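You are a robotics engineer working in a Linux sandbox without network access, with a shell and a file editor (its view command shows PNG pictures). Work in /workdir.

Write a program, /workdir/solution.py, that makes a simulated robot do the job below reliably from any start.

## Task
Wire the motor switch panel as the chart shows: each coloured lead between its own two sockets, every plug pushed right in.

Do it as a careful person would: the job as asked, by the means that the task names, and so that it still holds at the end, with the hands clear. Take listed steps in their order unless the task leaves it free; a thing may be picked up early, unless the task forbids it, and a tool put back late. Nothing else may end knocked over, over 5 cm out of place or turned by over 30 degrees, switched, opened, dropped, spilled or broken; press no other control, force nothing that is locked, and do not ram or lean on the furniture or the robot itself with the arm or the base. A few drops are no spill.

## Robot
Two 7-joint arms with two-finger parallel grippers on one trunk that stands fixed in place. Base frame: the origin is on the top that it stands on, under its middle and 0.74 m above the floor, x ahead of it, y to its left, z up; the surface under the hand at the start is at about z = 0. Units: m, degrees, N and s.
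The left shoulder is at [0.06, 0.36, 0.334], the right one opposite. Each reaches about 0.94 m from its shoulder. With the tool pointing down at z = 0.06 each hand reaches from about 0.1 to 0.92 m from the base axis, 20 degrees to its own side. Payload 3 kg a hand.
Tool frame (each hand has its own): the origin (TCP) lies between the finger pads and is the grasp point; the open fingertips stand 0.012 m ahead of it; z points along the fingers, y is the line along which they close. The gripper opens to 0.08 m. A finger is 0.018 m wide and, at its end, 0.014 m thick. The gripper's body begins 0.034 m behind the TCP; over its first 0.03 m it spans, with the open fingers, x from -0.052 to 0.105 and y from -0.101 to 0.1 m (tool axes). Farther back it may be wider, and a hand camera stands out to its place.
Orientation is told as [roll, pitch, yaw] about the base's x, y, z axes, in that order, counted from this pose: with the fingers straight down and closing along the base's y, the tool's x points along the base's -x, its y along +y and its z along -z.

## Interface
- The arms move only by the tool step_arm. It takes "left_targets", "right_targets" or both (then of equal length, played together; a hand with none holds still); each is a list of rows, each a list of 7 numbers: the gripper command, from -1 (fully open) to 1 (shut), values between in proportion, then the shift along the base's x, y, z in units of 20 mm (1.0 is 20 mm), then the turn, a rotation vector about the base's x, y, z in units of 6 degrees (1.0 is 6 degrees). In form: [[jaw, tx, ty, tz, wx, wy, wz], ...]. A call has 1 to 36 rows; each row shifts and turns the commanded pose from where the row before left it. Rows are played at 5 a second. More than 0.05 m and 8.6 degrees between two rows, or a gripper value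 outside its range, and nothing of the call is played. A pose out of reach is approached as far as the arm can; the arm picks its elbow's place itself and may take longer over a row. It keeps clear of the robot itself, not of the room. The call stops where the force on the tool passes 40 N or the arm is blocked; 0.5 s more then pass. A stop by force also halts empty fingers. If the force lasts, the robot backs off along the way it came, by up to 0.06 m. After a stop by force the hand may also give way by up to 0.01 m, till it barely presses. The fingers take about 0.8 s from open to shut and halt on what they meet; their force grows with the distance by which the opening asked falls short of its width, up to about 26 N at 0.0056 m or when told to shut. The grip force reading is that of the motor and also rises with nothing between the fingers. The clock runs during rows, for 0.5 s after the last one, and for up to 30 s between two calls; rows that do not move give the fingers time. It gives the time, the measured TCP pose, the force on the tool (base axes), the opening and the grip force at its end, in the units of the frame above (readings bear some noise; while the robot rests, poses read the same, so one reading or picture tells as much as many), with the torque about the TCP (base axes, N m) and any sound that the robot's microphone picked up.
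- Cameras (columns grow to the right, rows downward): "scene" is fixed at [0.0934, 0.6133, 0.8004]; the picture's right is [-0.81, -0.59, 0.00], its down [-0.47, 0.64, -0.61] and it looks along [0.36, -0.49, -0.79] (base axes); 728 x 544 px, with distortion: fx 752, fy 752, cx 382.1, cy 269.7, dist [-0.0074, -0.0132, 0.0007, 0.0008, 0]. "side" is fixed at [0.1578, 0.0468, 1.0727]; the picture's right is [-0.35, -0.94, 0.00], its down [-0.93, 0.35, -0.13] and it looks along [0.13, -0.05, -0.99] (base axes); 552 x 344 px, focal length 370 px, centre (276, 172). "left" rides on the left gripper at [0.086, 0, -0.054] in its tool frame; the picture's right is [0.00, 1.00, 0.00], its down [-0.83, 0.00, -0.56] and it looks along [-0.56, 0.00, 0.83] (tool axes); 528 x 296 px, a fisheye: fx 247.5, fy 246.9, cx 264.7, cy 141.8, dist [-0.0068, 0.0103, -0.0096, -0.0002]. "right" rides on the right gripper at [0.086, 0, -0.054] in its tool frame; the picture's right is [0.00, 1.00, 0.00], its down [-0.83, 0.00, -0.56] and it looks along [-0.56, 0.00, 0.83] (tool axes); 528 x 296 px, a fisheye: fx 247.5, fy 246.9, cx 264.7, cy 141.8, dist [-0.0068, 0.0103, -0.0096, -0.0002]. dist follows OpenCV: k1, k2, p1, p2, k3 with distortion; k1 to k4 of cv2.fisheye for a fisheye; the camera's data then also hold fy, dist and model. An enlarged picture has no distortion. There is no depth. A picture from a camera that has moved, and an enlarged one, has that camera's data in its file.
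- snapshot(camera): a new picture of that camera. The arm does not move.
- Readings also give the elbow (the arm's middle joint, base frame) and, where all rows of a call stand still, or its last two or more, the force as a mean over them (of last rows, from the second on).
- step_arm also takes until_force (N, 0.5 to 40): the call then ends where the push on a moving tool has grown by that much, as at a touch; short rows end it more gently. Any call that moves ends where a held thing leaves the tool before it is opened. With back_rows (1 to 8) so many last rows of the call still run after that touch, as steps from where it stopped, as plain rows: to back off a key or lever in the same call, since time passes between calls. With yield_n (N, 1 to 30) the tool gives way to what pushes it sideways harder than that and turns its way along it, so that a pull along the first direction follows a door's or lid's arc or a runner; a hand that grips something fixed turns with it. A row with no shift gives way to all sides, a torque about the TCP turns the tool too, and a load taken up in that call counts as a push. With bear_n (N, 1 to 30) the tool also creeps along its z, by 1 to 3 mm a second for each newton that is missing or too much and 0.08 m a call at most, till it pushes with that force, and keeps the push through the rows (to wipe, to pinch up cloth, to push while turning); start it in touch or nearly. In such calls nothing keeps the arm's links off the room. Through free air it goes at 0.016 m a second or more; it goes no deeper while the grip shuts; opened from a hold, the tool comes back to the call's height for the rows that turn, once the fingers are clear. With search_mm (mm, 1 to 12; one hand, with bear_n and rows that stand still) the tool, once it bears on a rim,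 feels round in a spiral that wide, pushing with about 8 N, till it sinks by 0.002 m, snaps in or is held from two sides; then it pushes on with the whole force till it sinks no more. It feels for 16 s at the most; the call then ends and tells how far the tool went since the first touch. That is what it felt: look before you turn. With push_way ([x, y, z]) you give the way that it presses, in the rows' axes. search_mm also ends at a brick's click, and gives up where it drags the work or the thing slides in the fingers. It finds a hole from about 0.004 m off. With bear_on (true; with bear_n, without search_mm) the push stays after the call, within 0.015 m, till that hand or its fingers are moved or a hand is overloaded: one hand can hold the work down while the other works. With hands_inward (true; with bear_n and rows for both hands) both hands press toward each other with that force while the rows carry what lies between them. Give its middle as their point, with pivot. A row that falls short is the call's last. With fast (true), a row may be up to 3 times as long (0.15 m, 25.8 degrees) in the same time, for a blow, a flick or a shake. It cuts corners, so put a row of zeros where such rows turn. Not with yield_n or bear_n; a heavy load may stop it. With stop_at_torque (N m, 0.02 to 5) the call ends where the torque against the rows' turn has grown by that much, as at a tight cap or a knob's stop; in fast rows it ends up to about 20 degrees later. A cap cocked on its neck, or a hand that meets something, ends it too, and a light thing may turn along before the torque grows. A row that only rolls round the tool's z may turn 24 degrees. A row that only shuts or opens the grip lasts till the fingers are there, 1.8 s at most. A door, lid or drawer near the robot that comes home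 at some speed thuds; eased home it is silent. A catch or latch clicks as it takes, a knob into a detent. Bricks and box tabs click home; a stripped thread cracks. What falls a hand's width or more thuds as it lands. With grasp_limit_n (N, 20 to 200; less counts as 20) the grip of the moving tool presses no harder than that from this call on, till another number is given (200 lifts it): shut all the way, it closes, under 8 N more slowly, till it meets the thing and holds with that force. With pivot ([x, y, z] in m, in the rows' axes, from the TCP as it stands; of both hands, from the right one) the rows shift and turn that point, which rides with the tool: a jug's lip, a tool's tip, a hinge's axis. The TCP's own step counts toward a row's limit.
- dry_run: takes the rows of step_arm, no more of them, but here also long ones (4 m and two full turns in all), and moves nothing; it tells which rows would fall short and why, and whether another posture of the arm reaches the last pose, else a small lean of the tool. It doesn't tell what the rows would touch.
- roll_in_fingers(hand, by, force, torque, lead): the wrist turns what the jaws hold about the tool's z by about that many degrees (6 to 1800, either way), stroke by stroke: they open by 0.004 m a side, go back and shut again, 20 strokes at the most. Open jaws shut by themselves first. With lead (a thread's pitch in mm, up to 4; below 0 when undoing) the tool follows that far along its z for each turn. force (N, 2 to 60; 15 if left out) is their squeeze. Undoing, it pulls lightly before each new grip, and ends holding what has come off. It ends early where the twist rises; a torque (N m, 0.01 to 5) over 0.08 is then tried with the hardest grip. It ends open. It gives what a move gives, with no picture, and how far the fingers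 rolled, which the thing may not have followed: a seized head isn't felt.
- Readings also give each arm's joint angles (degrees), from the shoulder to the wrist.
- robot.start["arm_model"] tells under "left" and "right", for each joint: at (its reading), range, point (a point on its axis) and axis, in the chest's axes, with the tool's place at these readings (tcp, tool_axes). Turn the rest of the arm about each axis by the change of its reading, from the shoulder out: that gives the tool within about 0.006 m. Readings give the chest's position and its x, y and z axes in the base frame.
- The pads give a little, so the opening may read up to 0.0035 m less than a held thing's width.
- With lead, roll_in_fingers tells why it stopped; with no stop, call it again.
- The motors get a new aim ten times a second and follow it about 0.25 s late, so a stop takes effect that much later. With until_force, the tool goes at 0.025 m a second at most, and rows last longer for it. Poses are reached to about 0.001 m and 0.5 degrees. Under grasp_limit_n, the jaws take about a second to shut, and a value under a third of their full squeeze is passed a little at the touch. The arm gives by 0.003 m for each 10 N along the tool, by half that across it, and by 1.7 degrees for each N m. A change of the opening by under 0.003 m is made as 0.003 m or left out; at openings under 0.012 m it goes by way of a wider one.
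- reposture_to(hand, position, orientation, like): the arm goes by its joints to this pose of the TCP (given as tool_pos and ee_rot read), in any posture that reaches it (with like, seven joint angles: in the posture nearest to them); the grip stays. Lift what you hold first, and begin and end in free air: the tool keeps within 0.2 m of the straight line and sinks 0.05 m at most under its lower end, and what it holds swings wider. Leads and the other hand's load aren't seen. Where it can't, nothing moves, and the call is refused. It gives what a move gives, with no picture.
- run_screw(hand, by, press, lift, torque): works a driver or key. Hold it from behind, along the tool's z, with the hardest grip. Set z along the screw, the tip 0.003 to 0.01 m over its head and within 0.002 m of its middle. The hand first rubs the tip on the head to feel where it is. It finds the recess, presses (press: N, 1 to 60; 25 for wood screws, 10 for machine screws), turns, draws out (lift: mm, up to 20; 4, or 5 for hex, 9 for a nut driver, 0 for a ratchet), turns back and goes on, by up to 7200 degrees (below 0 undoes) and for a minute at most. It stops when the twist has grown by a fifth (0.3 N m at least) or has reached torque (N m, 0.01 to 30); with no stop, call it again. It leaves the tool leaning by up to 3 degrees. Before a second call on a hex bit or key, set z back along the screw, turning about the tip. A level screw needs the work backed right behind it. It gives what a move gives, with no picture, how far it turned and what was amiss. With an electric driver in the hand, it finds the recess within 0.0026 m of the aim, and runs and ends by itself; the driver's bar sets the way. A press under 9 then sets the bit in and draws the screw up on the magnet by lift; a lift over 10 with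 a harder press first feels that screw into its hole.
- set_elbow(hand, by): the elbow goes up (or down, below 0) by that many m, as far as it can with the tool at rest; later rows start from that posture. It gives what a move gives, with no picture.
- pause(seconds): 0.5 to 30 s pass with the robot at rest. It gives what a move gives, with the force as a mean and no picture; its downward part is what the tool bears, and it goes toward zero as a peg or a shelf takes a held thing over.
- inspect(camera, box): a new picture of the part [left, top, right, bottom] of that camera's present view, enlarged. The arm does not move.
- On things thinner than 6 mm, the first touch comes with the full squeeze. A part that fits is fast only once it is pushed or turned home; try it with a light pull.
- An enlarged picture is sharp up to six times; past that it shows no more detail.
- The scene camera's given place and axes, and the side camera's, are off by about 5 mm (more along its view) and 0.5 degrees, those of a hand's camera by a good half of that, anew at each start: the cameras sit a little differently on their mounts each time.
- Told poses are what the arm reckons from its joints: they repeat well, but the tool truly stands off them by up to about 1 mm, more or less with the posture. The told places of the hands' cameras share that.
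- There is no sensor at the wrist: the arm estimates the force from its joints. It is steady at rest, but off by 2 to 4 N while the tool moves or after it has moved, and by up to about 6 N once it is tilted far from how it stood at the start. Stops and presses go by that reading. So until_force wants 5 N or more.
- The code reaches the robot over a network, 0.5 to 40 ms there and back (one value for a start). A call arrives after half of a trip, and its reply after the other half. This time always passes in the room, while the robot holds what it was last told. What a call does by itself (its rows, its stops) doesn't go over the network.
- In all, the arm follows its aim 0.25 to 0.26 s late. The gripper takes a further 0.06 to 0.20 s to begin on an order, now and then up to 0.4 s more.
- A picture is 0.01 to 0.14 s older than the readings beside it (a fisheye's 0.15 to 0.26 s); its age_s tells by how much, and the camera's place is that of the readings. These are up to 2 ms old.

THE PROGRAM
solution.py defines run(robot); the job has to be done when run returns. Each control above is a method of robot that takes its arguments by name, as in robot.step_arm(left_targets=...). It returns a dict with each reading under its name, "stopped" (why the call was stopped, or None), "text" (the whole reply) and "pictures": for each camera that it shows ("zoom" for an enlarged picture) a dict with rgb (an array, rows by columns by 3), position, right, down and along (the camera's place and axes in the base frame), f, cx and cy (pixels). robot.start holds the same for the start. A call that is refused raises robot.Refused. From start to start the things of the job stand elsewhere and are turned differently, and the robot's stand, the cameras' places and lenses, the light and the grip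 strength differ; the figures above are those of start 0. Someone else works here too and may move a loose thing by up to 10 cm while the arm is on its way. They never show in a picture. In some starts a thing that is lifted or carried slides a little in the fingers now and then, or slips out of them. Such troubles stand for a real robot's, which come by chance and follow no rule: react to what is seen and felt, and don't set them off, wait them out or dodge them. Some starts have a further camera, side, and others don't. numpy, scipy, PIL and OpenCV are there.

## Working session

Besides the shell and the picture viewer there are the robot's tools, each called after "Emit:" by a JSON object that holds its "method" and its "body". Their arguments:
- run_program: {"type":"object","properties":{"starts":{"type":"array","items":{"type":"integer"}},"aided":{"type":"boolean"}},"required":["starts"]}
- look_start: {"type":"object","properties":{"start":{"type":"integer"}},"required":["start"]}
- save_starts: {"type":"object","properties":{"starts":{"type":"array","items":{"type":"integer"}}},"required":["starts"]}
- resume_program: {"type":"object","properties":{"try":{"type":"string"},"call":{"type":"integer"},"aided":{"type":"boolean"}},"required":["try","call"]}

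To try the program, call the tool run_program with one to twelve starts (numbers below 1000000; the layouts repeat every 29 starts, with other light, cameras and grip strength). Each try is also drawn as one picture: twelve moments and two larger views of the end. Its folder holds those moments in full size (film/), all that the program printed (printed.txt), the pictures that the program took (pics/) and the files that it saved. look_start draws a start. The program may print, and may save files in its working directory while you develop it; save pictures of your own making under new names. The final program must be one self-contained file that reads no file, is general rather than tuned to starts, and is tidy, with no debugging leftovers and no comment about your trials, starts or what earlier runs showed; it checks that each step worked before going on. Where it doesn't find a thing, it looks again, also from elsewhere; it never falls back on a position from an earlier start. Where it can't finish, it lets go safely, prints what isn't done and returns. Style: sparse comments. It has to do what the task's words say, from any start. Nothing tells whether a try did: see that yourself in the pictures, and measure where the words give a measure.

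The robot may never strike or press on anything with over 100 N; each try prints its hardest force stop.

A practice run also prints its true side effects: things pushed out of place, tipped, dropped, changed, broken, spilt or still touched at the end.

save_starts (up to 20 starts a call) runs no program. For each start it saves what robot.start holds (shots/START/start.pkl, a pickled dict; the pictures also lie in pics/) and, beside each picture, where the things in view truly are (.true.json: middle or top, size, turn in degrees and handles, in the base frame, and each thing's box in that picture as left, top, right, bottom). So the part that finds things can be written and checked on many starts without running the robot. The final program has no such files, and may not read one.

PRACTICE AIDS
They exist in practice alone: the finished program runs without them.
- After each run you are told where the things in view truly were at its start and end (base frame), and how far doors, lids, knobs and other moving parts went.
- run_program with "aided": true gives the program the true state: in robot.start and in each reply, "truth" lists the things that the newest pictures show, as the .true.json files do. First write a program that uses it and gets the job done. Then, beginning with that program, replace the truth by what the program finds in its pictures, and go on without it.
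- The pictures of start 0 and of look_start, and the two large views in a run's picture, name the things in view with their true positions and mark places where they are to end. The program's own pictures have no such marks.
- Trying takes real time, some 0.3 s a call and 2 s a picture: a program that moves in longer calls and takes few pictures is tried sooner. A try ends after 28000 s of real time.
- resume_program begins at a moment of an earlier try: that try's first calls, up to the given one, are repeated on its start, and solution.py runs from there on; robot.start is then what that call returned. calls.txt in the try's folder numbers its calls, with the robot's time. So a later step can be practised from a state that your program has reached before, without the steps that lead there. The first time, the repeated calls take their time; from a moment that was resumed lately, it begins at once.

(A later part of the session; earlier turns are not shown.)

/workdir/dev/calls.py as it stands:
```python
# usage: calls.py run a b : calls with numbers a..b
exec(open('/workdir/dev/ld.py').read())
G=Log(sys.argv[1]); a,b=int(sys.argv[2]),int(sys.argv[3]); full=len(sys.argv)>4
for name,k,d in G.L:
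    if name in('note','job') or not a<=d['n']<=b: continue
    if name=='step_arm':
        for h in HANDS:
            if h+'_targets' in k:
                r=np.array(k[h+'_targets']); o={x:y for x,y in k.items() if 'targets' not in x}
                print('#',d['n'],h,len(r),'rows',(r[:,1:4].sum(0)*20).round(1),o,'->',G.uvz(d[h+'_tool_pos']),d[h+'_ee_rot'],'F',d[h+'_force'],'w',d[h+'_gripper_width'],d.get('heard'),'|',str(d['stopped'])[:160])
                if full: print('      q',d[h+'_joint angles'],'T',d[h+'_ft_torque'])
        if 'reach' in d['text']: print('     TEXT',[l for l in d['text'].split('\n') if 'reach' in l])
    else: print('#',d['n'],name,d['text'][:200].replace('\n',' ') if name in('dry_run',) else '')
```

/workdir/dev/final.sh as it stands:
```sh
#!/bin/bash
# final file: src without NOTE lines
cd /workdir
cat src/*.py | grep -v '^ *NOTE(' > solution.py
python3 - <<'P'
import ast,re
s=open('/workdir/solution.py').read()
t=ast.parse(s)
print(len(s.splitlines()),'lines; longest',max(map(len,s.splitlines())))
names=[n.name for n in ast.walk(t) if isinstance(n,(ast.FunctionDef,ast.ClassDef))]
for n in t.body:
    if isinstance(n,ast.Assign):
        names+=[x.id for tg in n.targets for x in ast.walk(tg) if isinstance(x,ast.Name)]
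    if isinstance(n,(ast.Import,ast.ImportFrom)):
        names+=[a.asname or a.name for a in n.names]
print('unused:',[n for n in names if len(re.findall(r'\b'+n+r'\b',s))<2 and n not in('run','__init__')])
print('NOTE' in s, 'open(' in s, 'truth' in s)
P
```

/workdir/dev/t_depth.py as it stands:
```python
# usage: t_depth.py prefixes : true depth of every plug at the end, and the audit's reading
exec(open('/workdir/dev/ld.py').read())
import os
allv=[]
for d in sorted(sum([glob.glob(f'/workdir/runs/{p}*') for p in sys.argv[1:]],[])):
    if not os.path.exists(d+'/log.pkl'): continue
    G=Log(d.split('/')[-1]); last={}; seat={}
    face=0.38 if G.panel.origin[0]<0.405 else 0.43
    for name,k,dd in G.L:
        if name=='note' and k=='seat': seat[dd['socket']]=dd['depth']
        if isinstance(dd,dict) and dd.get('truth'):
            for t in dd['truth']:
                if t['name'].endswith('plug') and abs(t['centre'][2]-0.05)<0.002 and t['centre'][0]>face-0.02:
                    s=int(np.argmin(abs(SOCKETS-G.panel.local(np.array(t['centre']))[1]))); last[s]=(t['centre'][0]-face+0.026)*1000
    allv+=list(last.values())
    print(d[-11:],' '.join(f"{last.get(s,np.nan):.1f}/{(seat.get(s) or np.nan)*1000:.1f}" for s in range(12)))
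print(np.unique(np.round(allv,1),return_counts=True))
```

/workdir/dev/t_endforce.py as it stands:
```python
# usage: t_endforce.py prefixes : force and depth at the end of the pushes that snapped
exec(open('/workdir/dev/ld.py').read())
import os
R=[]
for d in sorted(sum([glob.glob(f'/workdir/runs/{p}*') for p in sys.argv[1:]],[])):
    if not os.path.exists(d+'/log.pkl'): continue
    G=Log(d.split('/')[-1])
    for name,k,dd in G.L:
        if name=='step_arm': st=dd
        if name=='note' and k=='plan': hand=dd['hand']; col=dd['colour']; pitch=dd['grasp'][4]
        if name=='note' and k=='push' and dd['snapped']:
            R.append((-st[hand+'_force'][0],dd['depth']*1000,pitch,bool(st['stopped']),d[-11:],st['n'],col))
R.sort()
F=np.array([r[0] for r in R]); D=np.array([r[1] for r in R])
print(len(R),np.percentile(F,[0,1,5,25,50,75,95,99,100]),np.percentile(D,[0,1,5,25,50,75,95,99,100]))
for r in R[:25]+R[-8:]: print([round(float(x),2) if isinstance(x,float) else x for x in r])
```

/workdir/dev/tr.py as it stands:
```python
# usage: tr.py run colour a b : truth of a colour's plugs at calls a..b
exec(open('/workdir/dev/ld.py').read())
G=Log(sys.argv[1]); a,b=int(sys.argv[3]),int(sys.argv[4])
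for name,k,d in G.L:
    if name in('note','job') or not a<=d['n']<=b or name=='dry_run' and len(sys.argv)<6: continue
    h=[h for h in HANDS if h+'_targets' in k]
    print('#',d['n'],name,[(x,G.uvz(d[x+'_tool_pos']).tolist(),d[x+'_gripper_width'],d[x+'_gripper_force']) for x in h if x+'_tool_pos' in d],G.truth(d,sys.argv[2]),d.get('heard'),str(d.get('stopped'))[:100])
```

View /workdir/runs/039_start112/film.png

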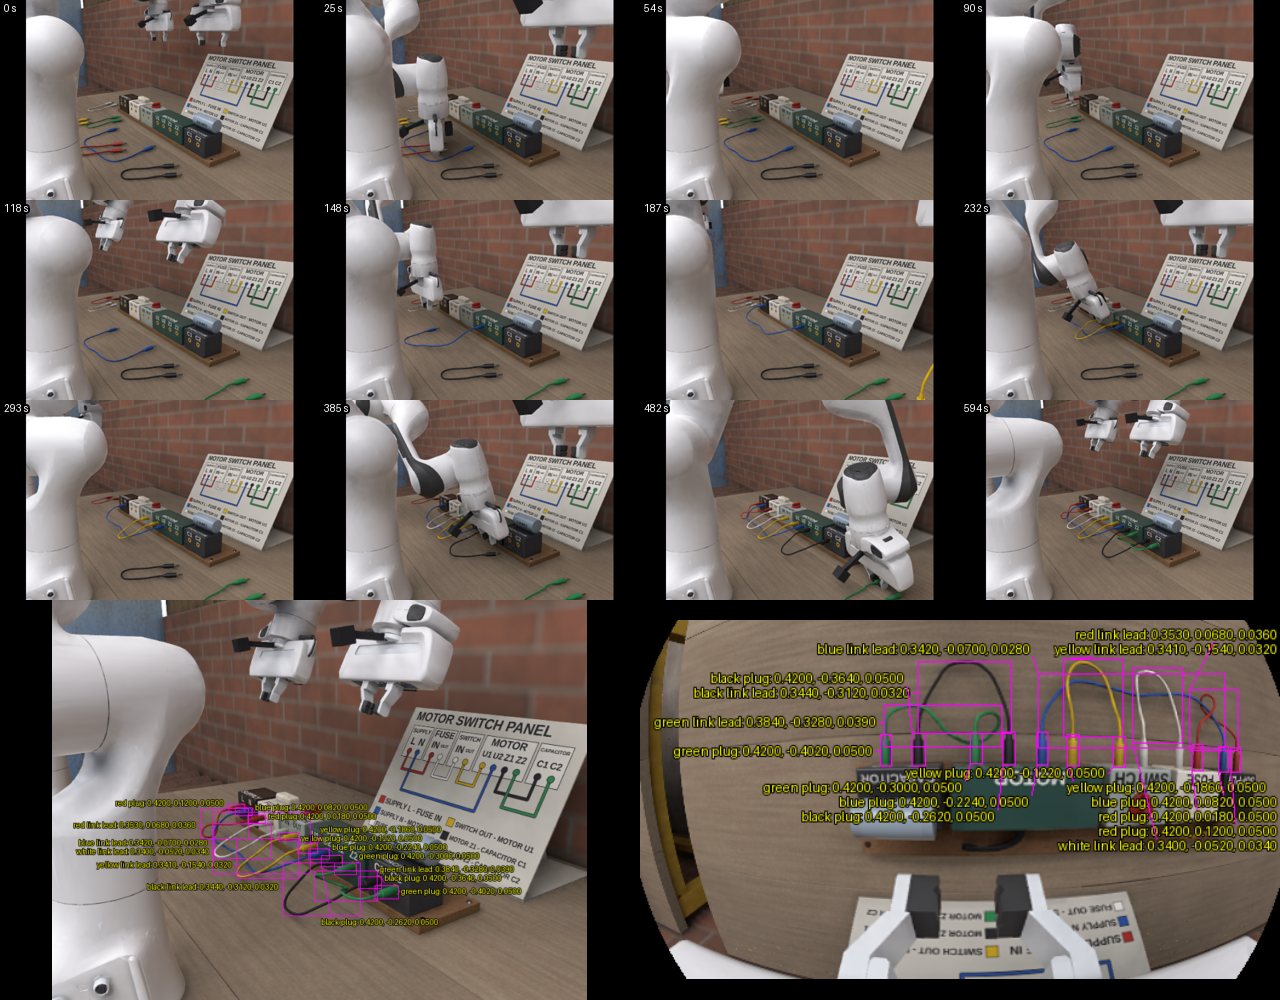

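```bash
cd /workdir; python3 dev/calls.py 039_start118 156 167 q | cut -c1-250; python3 dev/calls.py 039_start53 181 185 | cut -c1-200; python3 dev/tr.py 039_start53 red 181 185 | cut -c1-200; python3 dev/t_depth.py 039; python3 dev/t_endforce.py 039 | head -8
```

```text
# 156 left 20 rows [ -50.   -25.  -285.8] {} -> [-45.8  58.   47.7] [0.0, 0.2, -0.1] F [0.2, 0.8, 0.1] w 0.0099 None | None
      q [18.3, 35.3, 32.8, 124.1, -37.4, 30.8, 79.3] T [-0.2, -0.11, 0.04]
# 157 inspect 
# 158 left 3 rows [ 0.  0. 14.] {} -> [-45.2  57.6  62.2] [0.0, 0.2, -0.1] F [0.3, -0.2, -1.6] w 0.0099 None | None
      q [17.2, 33.5, 34.4, 124.6, -35.6, 32.0, 78.1] T [-0.08, -0.13, -0.03]
# 159 inspect 
# 160 left 3 rows [ 9.   0.4 -5.7] {} -> [-37.1  57.7  56.4] [0.0, -0.6, -0.1] F [-0.2, -0.8, -0.9] w 0.0099 None | None
      q [18.1, 34.4, 32.8, 123.6, -37.0, 31.5, 78.6] T [0.0, -0.13, 0.04]
# 161 left 1 rows [-0.  -0.3  1.2] {} -> [-36.6  58.   57.5] [0.0, -0.6, -0.1] F [-0.2, -0.5, -1.5] w 0.0099 None | None
      q [18.0, 34.3, 32.9, 123.7, -36.9, 31.5, 78.5] T [-0.08, -0.06, 0.01]
# 162 left 5 rows [15. -0.  0.] {'until_force': 13} -> [-23.9  57.7  57.7] [0.0, -0.5, -0.1] F [-0.5, -0.7, -0.4] w 0.0099 None | stopped in row 5 (left hand): the force on the tool changed by as much as was asked; the commanded pose now lies on the 
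      q [17.5, 35.1, 32.8, 122.0, -36.3, 32.3, 76.8] T [-0.02, 0.01, 0.04]
# 163 left 6 rows [17.9 -0.   0. ] {'until_force': 33} -> [-17.1  57.5  58.5] [0.4, 0.0, -0.1] F [5.1, -1.9, 0.1] w 0.0099 snap | stopped in row 6 (left hand): the force on the tool changed by as much as was asked; the commanded pose now lies on the 
      q [17.2, 35.6, 32.8, 120.8, -35.3, 33.6, 75.5] T [0.24, -0.24, 0.03]
# 164 left 4 rows [ 8.6 -0.   0. ] {'until_force': 25} -> [-15.4  57.2  58.5] [0.3, 0.0, 0.1] F [-10.6, 4.0, 5.7] w 0.0099 None | None
      q [17.3, 35.7, 32.7, 120.7, -35.2, 33.5, 75.4] T [0.26, -0.18, 0.16]
# 165 left 2 rows [-7.4  0.   0. ] {} -> [-15.5  57.3  58.5] [0.0, -0.2, 0.1] F [6.6, -1.8, -1.3] w 0.0099 None | None
      q [17.3, 35.6, 32.5, 120.9, -35.4, 32.9, 75.6] T [0.17, -0.13, 0.04]
# 166 left 1 rows [0. 0. 0.] {} -> [-15.5  57.3  58.5] [0.0, -0.2, 0.1] F [-0.8, -1.3, 0.7] w 0.0198 None | None
      q [17.3, 35.6, 32.5, 120.9, -35.4, 32.9, 75.6] T [0.19, -0.16, 0.05]
# 167 left 2 rows [ 0.  0. 35.] {} -> [-19.3  57.1  92.9] [0.1, 0.2, -0.3] F [0.6, -1.1, 0.9] w 0.0198 None | None
      q [14.8, 31.1, 36.1, 122.3, -31.1, 36.0, 72.5] T [0.04, -0.18, -0.11]
# 181 left 2 rows [ 10.8   0.6 -43.8] {} -> [ -68.6 -200.    60.8] [-0.1, 0.1, -13.5] F [-1.4, 1.1, 1.0] w 0.0202 None | None
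# 182 left 11 rows [ -1.5   0.2 -47.6] {'until_force': 10} -> [ -70.5 -199.7   13.4] [-0.1, 0.1, -13.5] F [-2.8, -0.7, 1.9] w 0.0204 None | None
# 183 left 1 rows [0. 0. 0.] {} -> [ -70.6 -199.6   13.4] [0.1, 0.1, -13.5] F [-2.5, 0.9, 0.8] w 0.0166 None | stopped in row 1 (left hand): the force on the tool passed its limit at 40 N (the reading
# 184 left 1 rows [0. 0. 0.] {} -> [ -70.6 -199.6   13.4] [0.1, 0.1, -13.5] F [-1.9, 0.2, -0.4] w 0.0204 None | None
# 185 left 2 rows [ 0.  0. 35.] {} -> [ -70.7 -199.1   47.6] [0.1, 0.1, -13.4] F [-1.6, -0.2, -1.0] w 0.0204 None | None
# 181 step_arm [('left', [-68.6, -200.0, 60.8], 0.0202, 0.0)] ['[ -52. -157.    6.]y-13t90', '[ -62. -201.    6.]y-13t90'] None None
# 182 step_arm [('left', [-70.5, -199.7, 13.4], 0.0204, 0.3)] ['[ -52. -157.    6.]y-13t90', '[ -62. -201.    6.]y-13t90'] None None
# 183 step_arm [('left', [-70.6, -199.6, 13.4], 0.0166, 0.1)] ['[ -52. -157.    6.]y-13t90', '[ -62. -201.    6.]y-13t90'] None stopped in row 1 (left hand): the force on the tool passed its limit at 
# 184 step_arm [('left', [-70.6, -199.6, 13.4], 0.0204, 0.1)] ['[ -52. -157.    6.]y-13t90', '[ -62. -201.    6.]y-13t90'] None None
# 185 step_arm [('left', [-70.7, -199.1, 47.6], 0.0204, 0.1)] ['[ -52. -157.    6.]y-13t90', '[ -62. -201.    6.]y-13t90'] None None
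39_start112 16.0/14.8 16.0/15.4 16.0/16.2 nan/16.4 nan/17.3 16.0/17.9 16.0/16.4 16.0/16.5 16.0/16.7 16.0/16.9 16.0/17.2 16.0/17.3
39_start116 16.0/16.1 16.0/16.1 16.0/16.3 nan/16.3 nan/16.6 16.0/16.8 16.0/17.0 16.0/17.0 16.0/17.3 16.0/17.1 16.0/17.6 16.0/17.3
39_start118 16.0/17.7 16.0/17.5 16.0/17.5 nan/17.2 nan/16.9 16.0/17.3 16.0/16.1 16.0/16.2 16.0/16.6 16.0/16.3 16.0/16.9 16.0/16.8
39_start121 16.0/16.7 16.0/16.7 16.0/16.8 nan/16.7 nan/16.8 16.0/17.2 16.0/17.0 16.0/16.9 16.0/17.4 16.0/17.1 16.0/16.7 16.0/17.0
039_start53 16.0/17.7 16.0/17.4 16.0/17.1 nan/16.8 nan/16.2 16.0/16.6 16.0/16.2 16.0/16.3 16.0/15.8 16.0/16.2 16.0/15.7 16.0/15.9
039_start66 16.0/16.5 16.0/16.6 16.0/16.5 nan/16.1 nan/16.1 16.0/16.7 16.0/17.5 16.0/17.4 16.0/17.1 16.0/17.4 16.0/16.8 16.0/17.1
(array([16.]), array([60]))
72 [-5.1   8.74 14.96 20.25 23.7  27.1  30.44 31.94 33.  ] [14.51 14.73 15.37 16.61 17.47 18.61 20.59 21.99 22.61]
[-5.1, 14.82, 0.0, True, '39_start118', 163, 'white']
[14.4, 18.4, 0.0, False, '39_start112', 76, 'blue']
[14.5, 19.23, 0.0, False, '039_start53', 149, 'white']
[14.9, 20.59, -0.25, False, '39_start112', 143, 'yellow']
[15.0, 22.61, -0.25, False, '39_start116', 290, 'green']
[15.8, 18.8, -0.25, False, '39_start118', 124, 'yellow']
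[15.9, 17.96, 0.0, False, '039_start53', 205, 'red']
```

```bash
cd /workdir; bash dev/final.sh; cp solution.py tmp/final_040.py; cp -r src src_040; diff tmp/final_034.py solution.py
```

```text
1412 lines; longest 120
unused: []
False False False
401c401
<     change, _ = search(scorer(0.0005), np.zeros(4), [0.012, 0.0008, 0.005, 0.35], [17, 3, 21, 23], rounds=1)
---
>     change, _ = search(scorer(0.0005), [-0.0045, 0, 0, 0], [0.0195, 0.0008, 0.005, 0.35], [27, 3, 21, 23], rounds=1)
1006c1006,1007
<             extra += 5 * abs(grasp[3] - hold.pose[3])
---
>             skew = abs(grasp[3] - hold.pose[3])
>             extra += 5 * skew + 12 * max(0.0, skew - 0.5)
1214a1216,1217
>         if -tip[0] < 0.022:
>             raise Trouble(f"the {move.colour} plug is held too near its pin")
1253a1257,1259
>         if home and -arms.force(hand) @ self.panel.inward < 14:
>             # The snap comes just short of the bottom.
>             self.push(hand, 18 / STIFFNESS, settle=1, until_force=25)
```

Emit:
{"method": "run_program", "body": {"starts": [122,123,124,125,126,127,128,140,141,142,143,147]}}

```text
start 122: the program ran to its end; ended at 475 s after 324 calls; force stops 0; side effects: none; picture: runs/040_start122/film.png
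truly, at the start (base frame, m): yellow link lead middle [0.204, 0.156, 0.003]; yellow plug middle [0.286, 0.182, 0.006], turned -88.0 degrees; yellow plug middle [0.288, 0.136, 0.006], turned -88.0 degrees; green link lead middle [0.285, 0.121, 0.003]; green plug middle [0.356, 0.168, 0.006], turned -72.0 degrees; green plug middle [0.37, 0.125, 0.006], turned -72.0 degrees; blue link lead middle [0.246, -0.076, 0.003]; blue plug middle [0.315, 0.056, 0.006], turned -74.0 degrees; blue plug middle [0.375, -0.15, 0.006], turned -74.0 degrees; red link lead middle [0.252, -0.217, 0.003]; red plug middle [0.335, -0.199, 0.006], turned -94.0 degrees; red plug middle [0.332, -0.245, 0.006], turned -93.0 degrees; black link lead middle [0.262, -0.382, 0.003]; black plug middle [0.336, -0.338, 0.006], turned -75.0 degrees; black plug middle [0.348, -0.383, 0.006], turned -75.0 degrees; white link lead middle [0.246, 0.283, 0.003]
truly, at the end (base frame, m): yellow link lead middle [0.342, -0.055, 0.031]; yellow plug middle [0.42, -0.022, 0.05], turned -90.0 degrees; yellow plug middle [0.42, -0.086, 0.05], turned -90.0 degrees; green link lead middle [0.352, -0.25, 0.036]; green plug middle [0.42, -0.302, 0.05], turned -90.0 degrees; green plug middle [0.42, -0.2, 0.05], turned -89.0 degrees; blue link lead middle [0.342, 0.03, 0.028]; blue plug middle [0.42, 0.182, 0.05], turned -90.0 degrees; blue plug middle [0.42, -0.124, 0.05], turned -90.0 degrees; red link lead middle [0.353, 0.167, 0.037]; red plug middle [0.42, 0.118, 0.05], turned -91.0 degrees; red plug middle [0.42, 0.22, 0.05], turned -90.0 degrees; black link lead middle [0.342, -0.213, 0.036]; black plug middle [0.42, -0.162, 0.05], turned -90.0 degrees; black plug middle [0.42, -0.264, 0.05], turned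 -90.0 degrees; white link lead middle [0.34, 0.047, 0.036]
All six leads are wired and every plug is right in.

start 123: the program ran to its end; ended at 531 s after 349 calls; force stops 0; side effects: none; picture: runs/040_start123/film.png
truly, at the start (base frame, m): yellow link lead middle [0.27, 0.311, 0.003]; yellow plug middle [0.353, 0.335, 0.006], turned -89.0 degrees; yellow plug middle [0.354, 0.289, 0.006], turned -89.0 degrees; green link lead middle [0.288, 0.239, 0.003]; green plug middle [0.373, 0.241, 0.006], turned -104.0 degrees; green plug middle [0.362, 0.196, 0.006], turned -104.0 degrees; blue link lead middle [0.212, 0.048, 0.004]; blue plug middle [0.325, 0.144, 0.006], turned -95.0 degrees; blue plug middle [0.304, -0.07, 0.006], turned -98.0 degrees; red link lead middle [0.237, -0.043, 0.003]; red plug middle [0.29, 0.025, 0.006], turned -53.0 degrees; red plug middle [0.316, -0.013, 0.006], turned -54.0 degrees; black link lead middle [0.28, -0.2, 0.003]; black plug middle [0.365, -0.204, 0.006], turned -108.0 degrees; black plug middle [0.351, -0.248, 0.006], turned -108.0 degrees; white link lead middle [0.393, 0.477, 0.003]
truly, at the end (base frame, m): yellow link lead middle [0.34, 0.045, 0.033]; yellow plug middle [0.42, 0.078, 0.05], turned -90.0 degrees; yellow plug middle [0.42, 0.014, 0.05], turned -90.0 degrees; green link lead middle [0.352, -0.15, 0.037]; green plug middle [0.42, -0.202, 0.05], turned -91.0 degrees; green plug middle [0.42, -0.1, 0.05], turned -90.0 degrees; blue link lead middle [0.342, 0.13, 0.028]; blue plug middle [0.42, 0.282, 0.05], turned -90.0 degrees; blue plug middle [0.42, -0.024, 0.05], turned -90.0 degrees; red link lead middle [0.353, 0.268, 0.037]; red plug middle [0.42, 0.218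, 0.05], turned -90.0 degrees; red plug middle [0.42, 0.32, 0.05], turned -90.0 degrees; black link lead middle [0.342, -0.112, 0.036]; black plug middle [0.42, -0.062, 0.05], turned -90.0 degrees; black plug middle [0.42, -0.164, 0.05], turned -90.0 degrees; white link lead middle [0.34, 0.147, 0.035]
Trying again: the fingers met something beside the yellow lead
All six leads are wired and every plug is right in.

start 124: the program ran to its end; ended at 525 s after 370 calls; force stops 0; side effects: none; picture: runs/040_start124/film.png
truly, at the start (base frame, m): yellow link lead middle [0.203, 0.155, 0.003]; yellow plug middle [0.284, 0.181, 0.006], turned -87.0 degrees; yellow plug middle [0.286, 0.138, 0.006], turned -85.0 degrees; green link lead middle [0.288, 0.104, 0.003]; green plug middle [0.365, 0.141, 0.006], turned -79.0 degrees; green plug middle [0.373, 0.096, 0.006], turned -80.0 degrees; blue link lead middle [0.227, -0.053, 0.003]; blue plug middle [0.303, 0.075, 0.006], turned -77.0 degrees; blue plug middle [0.351, -0.134, 0.006], turned -77.0 degrees; red link lead middle [0.284, -0.24, 0.005]; red plug middle [0.356, -0.191, 0.006], turned -68.0 degrees; red plug middle [0.366, -0.23, 0.006], turned -68.0 degrees; black link lead middle [0.29, -0.296, 0.004]; black plug middle [0.368, -0.329, 0.006], turned -125.0 degrees; black plug middle [0.348, -0.356, 0.006], turned -120.0 degrees; white link lead middle [0.347, 0.326, 0.003]
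truly, at the end (base frame, m): yellow link lead middle [0.342, -0.056, 0.031]; yellow plug middle [0.42, -0.022, 0.05], turned -90.0 degrees; yellow plug middle [0.42, -0.086, 0.05], turned -90.0 degrees; green link lead middle [0.351, -0.25, 0.038]; green plug middle [0.42, -0.302, 0.05], turned -90.0 degrees; green plug middle [0.42, -0.2, 0.05], turned -89.0 degrees; blue link lead middle [0.342, 0.03, 0.028]; blue plug middle [0.42, 0.182, 0.05], turned -90.0 degrees; blue plug middle [0.42, -0.124, 0.05], turned -90.0 degrees; red link lead middle [0.353, 0.168, 0.037]; red plug middle [0.42, 0.118, 0.05], turned -91.0 degrees; red plug middle [0.42, 0.22, 0.05], turned -90.0 degrees; black link lead middle [0.341, -0.213, 0.041]; black plug middle [0.42, -0.264, 0.05], turned 90.0 degrees; black plug middle [0.42, -0.162, 0.05], turned 90.0 degrees; white link lead middle [0.34, 0.048, 0.035]
Trying again: the fingers met something beside the black lead
Trying again: the fingers met something beside the black lead
Trying again: the fingers met something beside the black lead
All six leads are wired and every plug is right in.

start 125: the program ran to its end; ended at 504 s after 340 calls; force stops 0; side effects: none; picture: runs/040_start125/film.png
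truly, at the start (base frame, m): yellow link lead middle [0.232, 0.2, 0.003]; yellow plug middle [0.314, 0.222, 0.006], turned -90.0 degrees; yellow plug middle [0.314, 0.176, 0.006], turned -90.0 degrees; green link lead middle [0.243, 0.123, 0.003]; green plug middle [0.327, 0.142, 0.006], turned -93.0 degrees; green plug middle [0.325, 0.096, 0.006], turned -93.0 degrees; blue link lead middle [0.215, -0.07, 0.003]; blue plug middle [0.295, 0.056, 0.006], turned -79.0 degrees; blue plug middle [0.336, -0.155, 0.006], turned -79.0 degrees; red link lead middle [0.258, -0.238, 0.003]; red plug middle [0.333, -0.199, 0.006], turned -78.0 degrees; red plug middle [0.343, -0.244, 0.006], turned -78.0 degrees; black link lead middle [0.249, -0.331, 0.003]; black plug middle [0.325, -0.292, 0.006], turned -78.0 degrees; black plug middle [0.335, -0.337, 0.006], turned -78.0 degrees; white link lead middle [0.353, 0.327, 0.003]
truly, at the end (base frame, m): yellow link lead middle [0.34, -0.054, 0.034]; yellow plug middle [0.42, -0.022, 0.05], turned -90.0 degrees; yellow plug middle [0.42, -0.086, 0.05], turned -90.0 degrees; green link lead middle [0.353, -0.249, 0.036]; green plug middle [0.42, -0.302, 0.05], turned -90.0 degrees; green plug middle [0.42, -0.2, 0.05], turned -90.0 degrees; blue link lead middle [0.342, 0.03, 0.028]; blue plug middle [0.42, 0.182, 0.05], turned -90.0 degrees; blue plug middle [0.42, -0.124, 0.05], turned -90.0 degrees; red link lead middle [0.353, 0.168, 0.038]; red plug middle [0.42, 0.118, 0.05], turned -91.0 degrees; red plug middle [0.42, 0.22, 0.05], turned -90.0 degrees; black link lead middle [0.342, -0.212, 0.035]; black plug middle [0.42, -0.162, 0.05], turned -90.0 degrees; black plug middle [0.42, -0.264, 0.05], turned -90.0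 degrees; white link lead middle [0.342, 0.047, 0.031]
All six leads are wired and every plug is right in.

start 126: the program ran to its end; ended at 494 s after 334 calls; force stops 0; side effects: none; picture: runs/040_start126/film.png
truly, at the start (base frame, m): yellow link lead middle [0.274, 0.289, 0.003]; yellow plug middle [0.36, 0.295, 0.006], turned -102.0 degrees; yellow plug middle [0.35, 0.25, 0.006], turned -102.0 degrees; green link lead middle [0.197, 0.105, 0.006]; green plug middle [0.28, 0.127, 0.006], turned -90.0 degrees; green plug middle [0.28, 0.082, 0.006], turned -90.0 degrees; blue link lead middle [0.241, 0.085, 0.003]; blue plug middle [0.356, 0.179, 0.006], turned -97.0 degrees; blue plug middle [0.33, -0.035, 0.006], turned -97.0 degrees; red link lead middle [0.232, -0.194, 0.003]; red plug middle [0.308, -0.158, 0.006], turned -80.0 degrees; red plug middle [0.317, -0.193, 0.006], turned -75.0 degrees; black link lead middle [0.233, -0.283, 0.003]; black plug middle [0.318, -0.273, 0.006], turned -97.0 degrees; black plug middle [0.312, -0.315, 0.006], turned -96.0 degrees; white link lead middle [0.367, 0.435, 0.003]
truly, at the end (base frame, m): yellow link lead middle [0.341, -0.004, 0.033]; yellow plug middle [0.42, 0.028, 0.05], turned -90.0 degrees; yellow plug middle [0.42, -0.036, 0.05], turned -90.0 degrees; green link lead middle [0.352, -0.199, 0.037]; green plug middle [0.42, -0.252, 0.05], turned -91.0 degrees; green plug middle [0.42, -0.15, 0.05], turned -90.0 degrees; blue link lead middle [0.342, 0.08, 0.027]; blue plug middle [0.42, 0.232, 0.05], turned -90.0 degrees; blue plug middle [0.42, -0.074, 0.05], turned -90.0 degrees; red link lead middle [0.353, 0.217, 0.037]; red plug middle [0.42, 0.168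, 0.05], turned -91.0 degrees; red plug middle [0.42, 0.27, 0.05], turned -90.0 degrees; black link lead middle [0.342, -0.162, 0.035]; black plug middle [0.42, -0.112, 0.05], turned -90.0 degrees; black plug middle [0.42, -0.214, 0.05], turned -90.0 degrees; white link lead middle [0.34, 0.098, 0.034]
Trying again: the fingers met something beside the yellow lead
All six leads are wired and every plug is right in.

start 127: the program ran to its end; ended at 471 s after 322 calls; force stops 0; side effects: none; picture: runs/040_start127/film.png
truly, at the start (base frame, m): yellow link lead middle [0.279, 0.202, 0.003]; yellow plug middle [0.354, 0.243, 0.006], turned -77.0 degrees; yellow plug middle [0.365, 0.198, 0.006], turned -77.0 degrees; green link lead middle [0.276, 0.123, 0.003]; green plug middle [0.355, 0.156, 0.006], turned -83.0 degrees; green plug middle [0.361, 0.11, 0.006], turned -83.0 degrees; blue link lead middle [0.26, -0.019, 0.003]; blue plug middle [0.376, 0.073, 0.006], turned -98.0 degrees; blue plug middle [0.346, -0.14, 0.006], turned -98.0 degrees; red link lead middle [0.259, -0.2, 0.003]; red plug middle [0.344, -0.2, 0.006], turned -105.0 degrees; red plug middle [0.332, -0.244, 0.006], turned -105.0 degrees; black link lead middle [0.243, -0.292, 0.003]; black plug middle [0.326, -0.314, 0.006], turned -120.0 degrees; black plug middle [0.303, -0.354, 0.006], turned -120.0 degrees; white link lead middle [0.31, 0.3, 0.003]
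truly, at the end (base frame, m): yellow link lead middle [0.34, -0.054, 0.034]; yellow plug middle [0.42, -0.022, 0.05], turned -90.0 degrees; yellow plug middle [0.42, -0.086, 0.05], turned -90.0 degrees; green link lead middle [0.353, -0.249, 0.036]; green plug middle [0.42, -0.302, 0.05], turned -91.0 degrees; green plug middle [0.42, -0.2, 0.05], turned -90.0 degrees; blue link lead middle [0.342, 0.03, 0.028]; blue plug middle [0.42, 0.182, 0.05], turned -90.0 degrees; blue plug middle [0.42, -0.124, 0.05], turned -90.0 degrees; red link lead middle [0.353, 0.168, 0.037]; red plug middle [0.42, 0.118, 0.05], turned -91.0 degrees; red plug middle [0.42, 0.22, 0.05], turned -90.0 degrees; black link lead middle [0.342, -0.212, 0.035]; black plug middle [0.42, -0.162, 0.05], turned -90.0 degrees; black plug middle [0.42, -0.264, 0.05], turned -90.0 degrees; white link lead middle [0.34, 0.048, 0.035]
All six leads are wired and every plug is right in.

start 128: the program ran to its end; ended at 524 s after 350 calls; force stops 1, the hardest at 40 N; side effects: none; picture: runs/040_start128/film.png
truly, at the start (base frame, m): yellow link lead middle [0.244, 0.133, 0.003]; yellow plug middle [0.313, 0.183, 0.006], turned -70.0 degrees; yellow plug middle [0.33, 0.14, 0.006], turned -70.0 degrees; green link lead middle [0.23, 0.074, 0.003]; green plug middle [0.312, 0.099, 0.006], turned -88.0 degrees; green plug middle [0.313, 0.053, 0.006], turned -89.0 degrees; blue link lead middle [0.218, -0.12, 0.003]; blue plug middle [0.305, 0.0, 0.006], turned -82.0 degrees; blue plug middle [0.334, -0.213, 0.006], turned -82.0 degrees; red link lead middle [0.237, -0.283, 0.003]; red plug middle [0.32, -0.262, 0.006], turned -92.0 degrees; red plug middle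 [0.318, -0.308, 0.006], turned -91.0 degrees; black link lead middle [0.268, -0.399, 0.003]; black plug middle [0.348, -0.37, 0.006], turned -86.0 degrees; black plug middle [0.352, -0.416, 0.006], turned -85.0 degrees; white link lead middle [0.275, 0.29, 0.003]
truly, at the end (base frame, m): yellow link lead middle [0.341, -0.105, 0.033]; yellow plug middle [0.42, -0.072, 0.05], turned -90.0 degrees; yellow plug middle [0.42, -0.136, 0.05], turned -90.0 degrees; green link lead middle [0.352, -0.294, 0.031]; green plug middle [0.42, -0.352, 0.05], turned -91.0 degrees; green plug middle [0.42, -0.25, 0.05], turned -90.0 degrees; blue link lead middle [0.342, -0.02, 0.027]; blue plug middle [0.42, 0.132, 0.05], turned -90.0 degrees; blue plug middle [0.42, -0.174, 0.05], turned -90.0 degrees; red link lead middle [0.353, 0.117, 0.038]; red plug middle [0.42, 0.068, 0.05], turned -90.0 degrees; red plug middle [0.42, 0.17, 0.05], turned -90.0 degrees; black link lead middle [0.343, -0.26, 0.032]; black plug middle [0.42, -0.212, 0.05], turned -90.0 degrees; black plug middle [0.42, -0.314, 0.05], turned -89.0 degrees; white link lead middle [0.34, -0.003, 0.036]
All six leads are wired and every plug is right in.

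start 140: the program ran to its end; ended at 518 s after 376 calls; force stops 0; side effects: none; picture: runs/040_start140/film.png
truly, at the start (base frame, m): yellow link lead middle [0.215, 0.132, 0.003]; yellow plug middle [0.3, 0.121, 0.006], turned -113.0 degrees; yellow plug middle [0.282, 0.079, 0.006], turned -113.0 degrees; green link lead middle [0.303, 0.062, 0.003]; green plug middle [0.382, 0.102, 0.006], turned -99.0 degrees; green plug middle [0.375, 0.057, 0.006], turned -99.0 degrees; blue link lead middle [0.24, -0.139, 0.003]; blue plug middle [0.351, -0.041, 0.006], turned -95.0 degrees; blue plug middle [0.332, -0.255, 0.006], turned -95.0 degrees; red link lead middle [0.293, -0.303, 0.003]; red plug middle [0.378, -0.299, 0.006], turned -103.0 degrees; red plug middle [0.368, -0.343, 0.006], turned -103.0 degrees; black link lead middle [0.228, -0.432, 0.003]; black plug middle [0.313, -0.418, 0.006], turned -96.0 degrees; black plug middle [0.308, -0.464, 0.006], turned -96.0 degrees; white link lead middle [0.342, 0.222, 0.003]
truly, at the end (base frame, m): yellow link lead middle [0.34, -0.154, 0.034]; yellow plug middle [0.42, -0.122, 0.05], turned -90.0 degrees; yellow plug middle [0.42, -0.186, 0.05], turned -90.0 degrees; green link lead middle [0.352, -0.345, 0.042]; green plug middle [0.42, -0.402, 0.05], turned -91.0 degrees; green plug middle [0.42, -0.3, 0.05], turned -90.0 degrees; blue link lead middle [0.341, -0.071, 0.029]; blue plug middle [0.42, 0.082, 0.05], turned -90.0 degrees; blue plug middle [0.42, -0.224, 0.05], turned -90.0 degrees; red link lead middle [0.353, 0.067, 0.038]; red plug middle [0.42, 0.018, 0.05], turned -91.0 degrees; red plug middle [0.42, 0.12, 0.05], turned -90.0 degrees; black link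 lead middle [0.343, -0.312, 0.033]; black plug middle [0.42, -0.262, 0.05], turned -90.0 degrees; black plug middle [0.42, -0.364, 0.05], turned -90.0 degrees; white link lead middle [0.34, -0.053, 0.035]
Trying again: a motion was stopped: out of reach
Trying again: a motion was stopped: out of reach
Trying again: a motion was stopped: out of reach
Trying again: a motion was stopped: out of reach
Trying again: a motion was stopped: out of reach
Trying again: a motion was stopped: out of reach
Trying again: a motion was stopped: out of reach
Trying again: a motion was stopped: out of reach
Trying again: a motion was stopped: out of reach
All six leads are wired and every plug is right in.

start 141: the program ran to its end; ended at 606 s after 381 calls; force stops 0; side effects: none; picture: runs/040_start141/film.png
truly, at the start (base frame, m): yellow link lead middle [0.173, 0.109, 0.003]; yellow plug middle [0.258, 0.12, 0.006], turned -98.0 degrees; yellow plug middle [0.251, 0.075, 0.006], turned -98.0 degrees; green link lead middle [0.294, 0.052, 0.003]; green plug middle [0.378, 0.076, 0.006], turned -97.0 degrees; green plug middle [0.373, 0.03, 0.006], turned -97.0 degrees; blue link lead middle [0.233, -0.174, 0.003]; blue plug middle [0.317, -0.052, 0.006], turned -82.0 degrees; blue plug middle [0.351, -0.265, 0.006], turned -81.0 degrees; red link lead middle [0.196, -0.173, 0.006]; red plug middle [0.283, -0.181, 0.006], turned -110.0 degrees; red plug middle [0.262, -0.225, 0.006], turned -110.0 degrees; black link lead middle [0.257, -0.373, 0.003]; black plug middle [0.341, -0.392, 0.006], turned -118.0 degrees; black plug middle [0.32, -0.432, 0.006], turned -118.0 degrees; white link lead middle [0.365, 0.258, 0.003]
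truly, at the end (base frame, m): yellow link lead middle [0.341, -0.155, 0.031]; yellow plug middle [0.42, -0.122, 0.05], turned -90.0 degrees; yellow plug middle [0.42, -0.186, 0.05], turned -90.0 degrees; green link lead middle [0.353, -0.347, 0.035]; green plug middle [0.42, -0.402, 0.05], turned -90.0 degrees; green plug middle [0.42, -0.3, 0.05], turned -89.0 degrees; blue link lead middle [0.342, -0.071, 0.027]; blue plug middle [0.42, 0.082, 0.05], turned -90.0 degrees; blue plug middle [0.42, -0.224, 0.05], turned -90.0 degrees; red link lead middle [0.353, 0.068, 0.036]; red plug middle [0.42, 0.018, 0.05], turned -90.0 degrees; red plug middle [0.42, 0.12, 0.05], turned -90.0 degrees; black link lead middle [0.342, -0.311, 0.037]; black plug middle [0.42, -0.262, 0.05], turned -90.0 degrees; black plug middle [0.42, -0.364, 0.05], turned -89.0 degrees; white link lead middle [0.342, -0.053, 0.031]
All six leads are wired and every plug is right in.

start 142: the program ran to its end; ended at 531 s after 349 calls; force stops 0; side effects: none; picture: runs/040_start142/film.png
truly, at the start (base frame, m): yellow link lead middle [0.24, 0.339, 0.003]; yellow plug middle [0.31, 0.388, 0.006], turned -70.0 degrees; yellow plug middle [0.326, 0.345, 0.006], turned -72.0 degrees; green link lead middle [0.217, 0.286, 0.005]; green plug middle [0.295, 0.262, 0.006], turned -120.0 degrees; green plug middle [0.29, 0.246, 0.006], turned -105.0 degrees; blue link lead middle [0.261, 0.133, 0.003]; blue plug middle [0.375, 0.249, 0.006], turned -93.0 degrees; blue plug middle [0.365, 0.034, 0.006], turned -93.0 degrees; red link lead middle [0.223, -0.033, 0.003]; red plug middle [0.296, 0.012, 0.006], turned -74.0 degrees; red plug middle [0.309, -0.032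, 0.006], turned -74.0 degrees; black link lead middle [0.313, -0.247, 0.003]; black plug middle [0.383, -0.197, 0.006], turned -70.0 degrees; black plug middle [0.399, -0.241, 0.006], turned -70.0 degrees; white link lead middle [0.346, 0.532, 0.003]
truly, at the end (base frame, m): yellow link lead middle [0.34, 0.095, 0.034]; yellow plug middle [0.42, 0.128, 0.05], turned -90.0 degrees; yellow plug middle [0.42, 0.064, 0.05], turned -90.0 degrees; green link lead middle [0.353, -0.098, 0.036]; green plug middle [0.42, -0.152, 0.05], turned -90.0 degrees; green plug middle [0.42, -0.05, 0.05], turned -90.0 degrees; blue link lead middle [0.337, 0.173, 0.027]; blue plug middle [0.42, 0.332, 0.05], turned -90.0 degrees; blue plug middle [0.42, 0.026, 0.05], turned -90.0 degrees; red link lead middle [0.352, 0.319, 0.036]; red plug middle [0.42, 0.268, 0.05], turned -91.0 degrees; red plug middle [0.42, 0.37, 0.05], turned -89.0 degrees; black link lead middle [0.342, -0.062, 0.035]; black plug middle [0.42, -0.012, 0.05], turned -90.0 degrees; black plug middle [0.42, -0.114, 0.05], turned -90.0 degrees; white link lead middle [0.34, 0.198, 0.035]
Trying again: the fingers met something beside the green lead
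All six leads are wired and every plug is right in.

start 143: the program ran to its end; ended at 481 s after 343 calls; force stops 0; side effects: none; picture: runs/040_start143/film.png
truly, at the start (base frame, m): yellow link lead middle [0.221, 0.317, 0.003]; yellow plug middle [0.304, 0.337, 0.006], turned -92.0 degrees; yellow plug middle [0.303, 0.291, 0.006], turned -92.0 degrees; green link lead middle [0.225, 0.214, 0.003]; green plug middle [0.304, 0.249, 0.006], turned -78.0 degrees; green plug middle [0.305, 0.22, 0.006], turned -70.0 degrees; blue link lead middle [0.201, 0.055, 0.003]; blue plug middle [0.315, 0.142, 0.006], turned -101.0 degrees; blue plug middle [0.29, -0.06, 0.006], turned -96.0 degrees; red link lead middle [0.233, -0.155, 0.003]; red plug middle [0.302, -0.105, 0.006], turned -70.0 degrees; red plug middle [0.318, -0.148, 0.006], turned -70.0 degrees; black link lead middle [0.248, -0.233, 0.003]; black plug middle [0.332, -0.214, 0.006], turned -93.0 degrees; black plug middle [0.329, -0.26, 0.006], turned -93.0 degrees; white link lead middle [0.332, 0.486, 0.003]
truly, at the end (base frame, m): yellow link lead middle [0.291, 0.046, 0.033]; yellow plug middle [0.37, 0.078, 0.05], turned -91.0 degrees; yellow plug middle [0.37, 0.014, 0.05], turned -90.0 degrees; green link lead middle [0.303, -0.149, 0.036]; green plug middle [0.37, -0.202, 0.05], turned -90.0 degrees; green plug middle [0.37, -0.1, 0.05], turned -89.0 degrees; blue link lead middle [0.292, 0.13, 0.028]; blue plug middle [0.37, 0.282, 0.05], turned -90.0 degrees; blue plug middle [0.37, -0.024, 0.05], turned -90.0 degrees; red link lead middle [0.303, 0.268, 0.035]; red plug middle [0.37, 0.218, 0.05], turned -91.0 degrees; red plug middle [0.37,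 0.32, 0.05], turned -90.0 degrees; black link lead middle [0.293, -0.112, 0.034]; black plug middle [0.37, -0.062, 0.05], turned -90.0 degrees; black plug middle [0.37, -0.164, 0.05], turned -90.0 degrees; white link lead middle [0.29, 0.148, 0.035]
All six leads are wired and every plug is right in.

start 147: the program ran to its end; ended at 588 s after 401 calls; force stops 0; side effects: none; picture: runs/040_start147/film.png
truly, at the start (base frame, m): yellow link lead middle [0.229, 0.11, 0.003]; yellow plug middle [0.31, 0.14, 0.006], turned -85.0 degrees; yellow plug middle [0.314, 0.094, 0.006], turned -85.0 degrees; green link lead middle [0.288, 0.048, 0.003]; green plug middle [0.373, 0.061, 0.006], turned -96.0 degrees; green plug middle [0.367, 0.015, 0.006], turned -96.0 degrees; blue link lead middle [0.242, -0.149, 0.003]; blue plug middle [0.331, -0.03, 0.006], turned -83.0 degrees; blue plug middle [0.358, -0.243, 0.006], turned -83.0 degrees; red link lead middle [0.245, -0.327, 0.003]; red plug middle [0.329, -0.31, 0.006], turned -94.0 degrees; red plug middle [0.325, -0.356, 0.006], turned -94.0 degrees; black link lead middle [0.219, -0.408, 0.003]; black plug middle [0.304, -0.393, 0.006], turned -95.0 degrees; black plug middle [0.3, -0.438, 0.006], turned -95.0 degrees; white link lead middle [0.392, 0.273, 0.003]
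truly, at the end (base frame, m): yellow link lead middle [0.342, -0.16, 0.032]; yellow plug middle [0.42, -0.122, 0.05], turned -91.0 degrees; yellow plug middle [0.42, -0.186, 0.05], turned -90.0 degrees; green link lead middle [0.353, -0.348, 0.033]; green plug middle [0.42, -0.402, 0.05], turned -90.0 degrees; green plug middle [0.42, -0.3, 0.05], turned -89.0 degrees; blue link lead middle [0.346, -0.071, 0.021]; blue plug middle [0.42, 0.082, 0.05], turned -89.0 degrees; blue plug middle [0.42, -0.224, 0.05], turned -90.0 degrees; red link lead middle [0.352, 0.067, 0.037]; red plug middle [0.42, 0.018, 0.05], turned -90.0 degrees; red plug middle [0.42, 0.12, 0.05], turned -89.0 degrees; black link lead middle [0.343, -0.312, 0.034]; black plug middle [0.42, -0.262, 0.05], turned -90.0 degrees; black plug middle [0.42, -0.364, 0.05], turned -89.0 degrees; white link lead middle [0.342, -0.056, 0.032]
Trying again: a motion was stopped: out of reach
Trying again: a motion was stopped: out of reach
All six leads are wired and every plug is right in.
```

```bash
cd /workdir; python3 - <<'E'
import glob,json
for run in ('040_start140','040_start147'):
    print('==',run)
    L=[l.split() for l in open(f'runs/{run}/calls.txt') if l[0].isdigit()]
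    P=sorted(glob.glob(f'runs/{run}/pics/*.json'),key=lambda f:int(f.split('/')[-1].split('_')[0])); P=[p for p in P if not p.split('/')[-1].startswith('000')]
    i=0; line=''
    for l in L:
        n,t,name=l[0],l[1],l[3]
        if name in('snapshot','inspect'):
            j=json.load(open(P[i])); f=P[i].split('/')[-1]; i+=1
            if name=='snapshot':
                p=j['position']
                if 'left' in f and p[2]>0.3: print(line); line=f"#{n} t={t} survey "
                elif p[2]<0.2: line+=f"[{f[:-5]} {p[0]:.2f},{p[1]:.2f}]"
            else: line+='i'
        else: line+={'step_arm':'s','dry_run':'d','reposture_to':'R'}.get(name,name)
    print(line)
E
```

```text
== 040_start140
s
#2 t=2.4 survey sss
#10 t=12.6 survey ds[017_right 0.19,0.12]dsssssssssss
#27 t=49.5 survey ds[039_right 0.28,0.12]dsssssssssss
#44 t=84.4 survey ds[061_left 0.23,-0.25]dssssisissssssss
#65 t=110.9 survey ds[086_left 0.24,-0.03]dssssisissssssss
#86 t=135.6 survey Rds[112_right 0.28,-0.77]dssssssisissssssss
#110 t=177.4 survey ds[138_left 0.27,-0.11]dssssisissssssss
#131 t=203.8 survey ds[162_right 0.32,0.25]dssssssisissssssssssss
#158 t=249.2 survey ds[192_left 0.28,-0.01]dssssisissssssss
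#179 t=274.0 survey ds[215_left 0.26,-0.32]dssssssisissssssss
#202 t=312.1 survey ds[240_right 0.28,0.19]dssssisissssssss
#223 t=340.5 survey ds[263_right 0.23,-0.41]dssssssisisssssss
#245 t=376.9 survey ds[286_left 0.28,-0.33]dssssisissssssss
#266 t=403.7 survey ds[309_right 0.34,-0.56]dssssssisisssssss
#288 t=441.0 survey ds[332_right 0.29,-0.49]dssssisissssssssssssssssssssssssssssssssssssssssssssssssssssssssssRsiiiiiiiiiiiiss
== 040_start147
s
#2 t=2.4 survey sss
#10 t=12.3 survey ds[017_right 0.20,0.13]dsssssssssss
#27 t=48.5 survey ds[039_right 0.27,0.07]dssssssssss
#43 t=83.0 survey ds[060_left 0.25,-0.26]dssssisissssssss
#64 t=109.4 survey ds[085_left 0.22,-0.04]dssssisissssssss
#85 t=134.2 survey ds[110_right 0.33,-0.71]dssssRsssisisssssssss
#111 t=184.3 survey ds[140_left 0.28,-0.13]dssssisissssssssssss
#136 t=216.4 survey ds[168_right 0.37,0.30]dsssssssssss
#153 t=251.9 survey ds[188_right 0.20,0.29]dssssssisissssssssssss
#180 t=298.3 survey dssssssssisissssssss
#202 t=334.6 survey ds[241_left 0.27,-0.04]dssssisissssssss
#223 t=360.8 survey ds[264_left 0.22,-0.35]dssssssisissssssss
#246 t=400.0 survey ds[289_right 0.27,0.19]dssssisissssssss
#267 t=429.1 survey ds[311_right 0.22,-0.39]dsssssssisissssssss
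#291 t=467.3 survey ds[336_left 0.28,-0.32]dssssisissssssss
#312 t=494.8 survey ds[358_right 0.34,-0.55]dssssssisissssssssssssssssssssssRsiiiiiiiiiiis
#365 t=554.4 survey ds[413_right 0.28,-0.46]dssssisissssssssiiiiiiiiiiiiss
```

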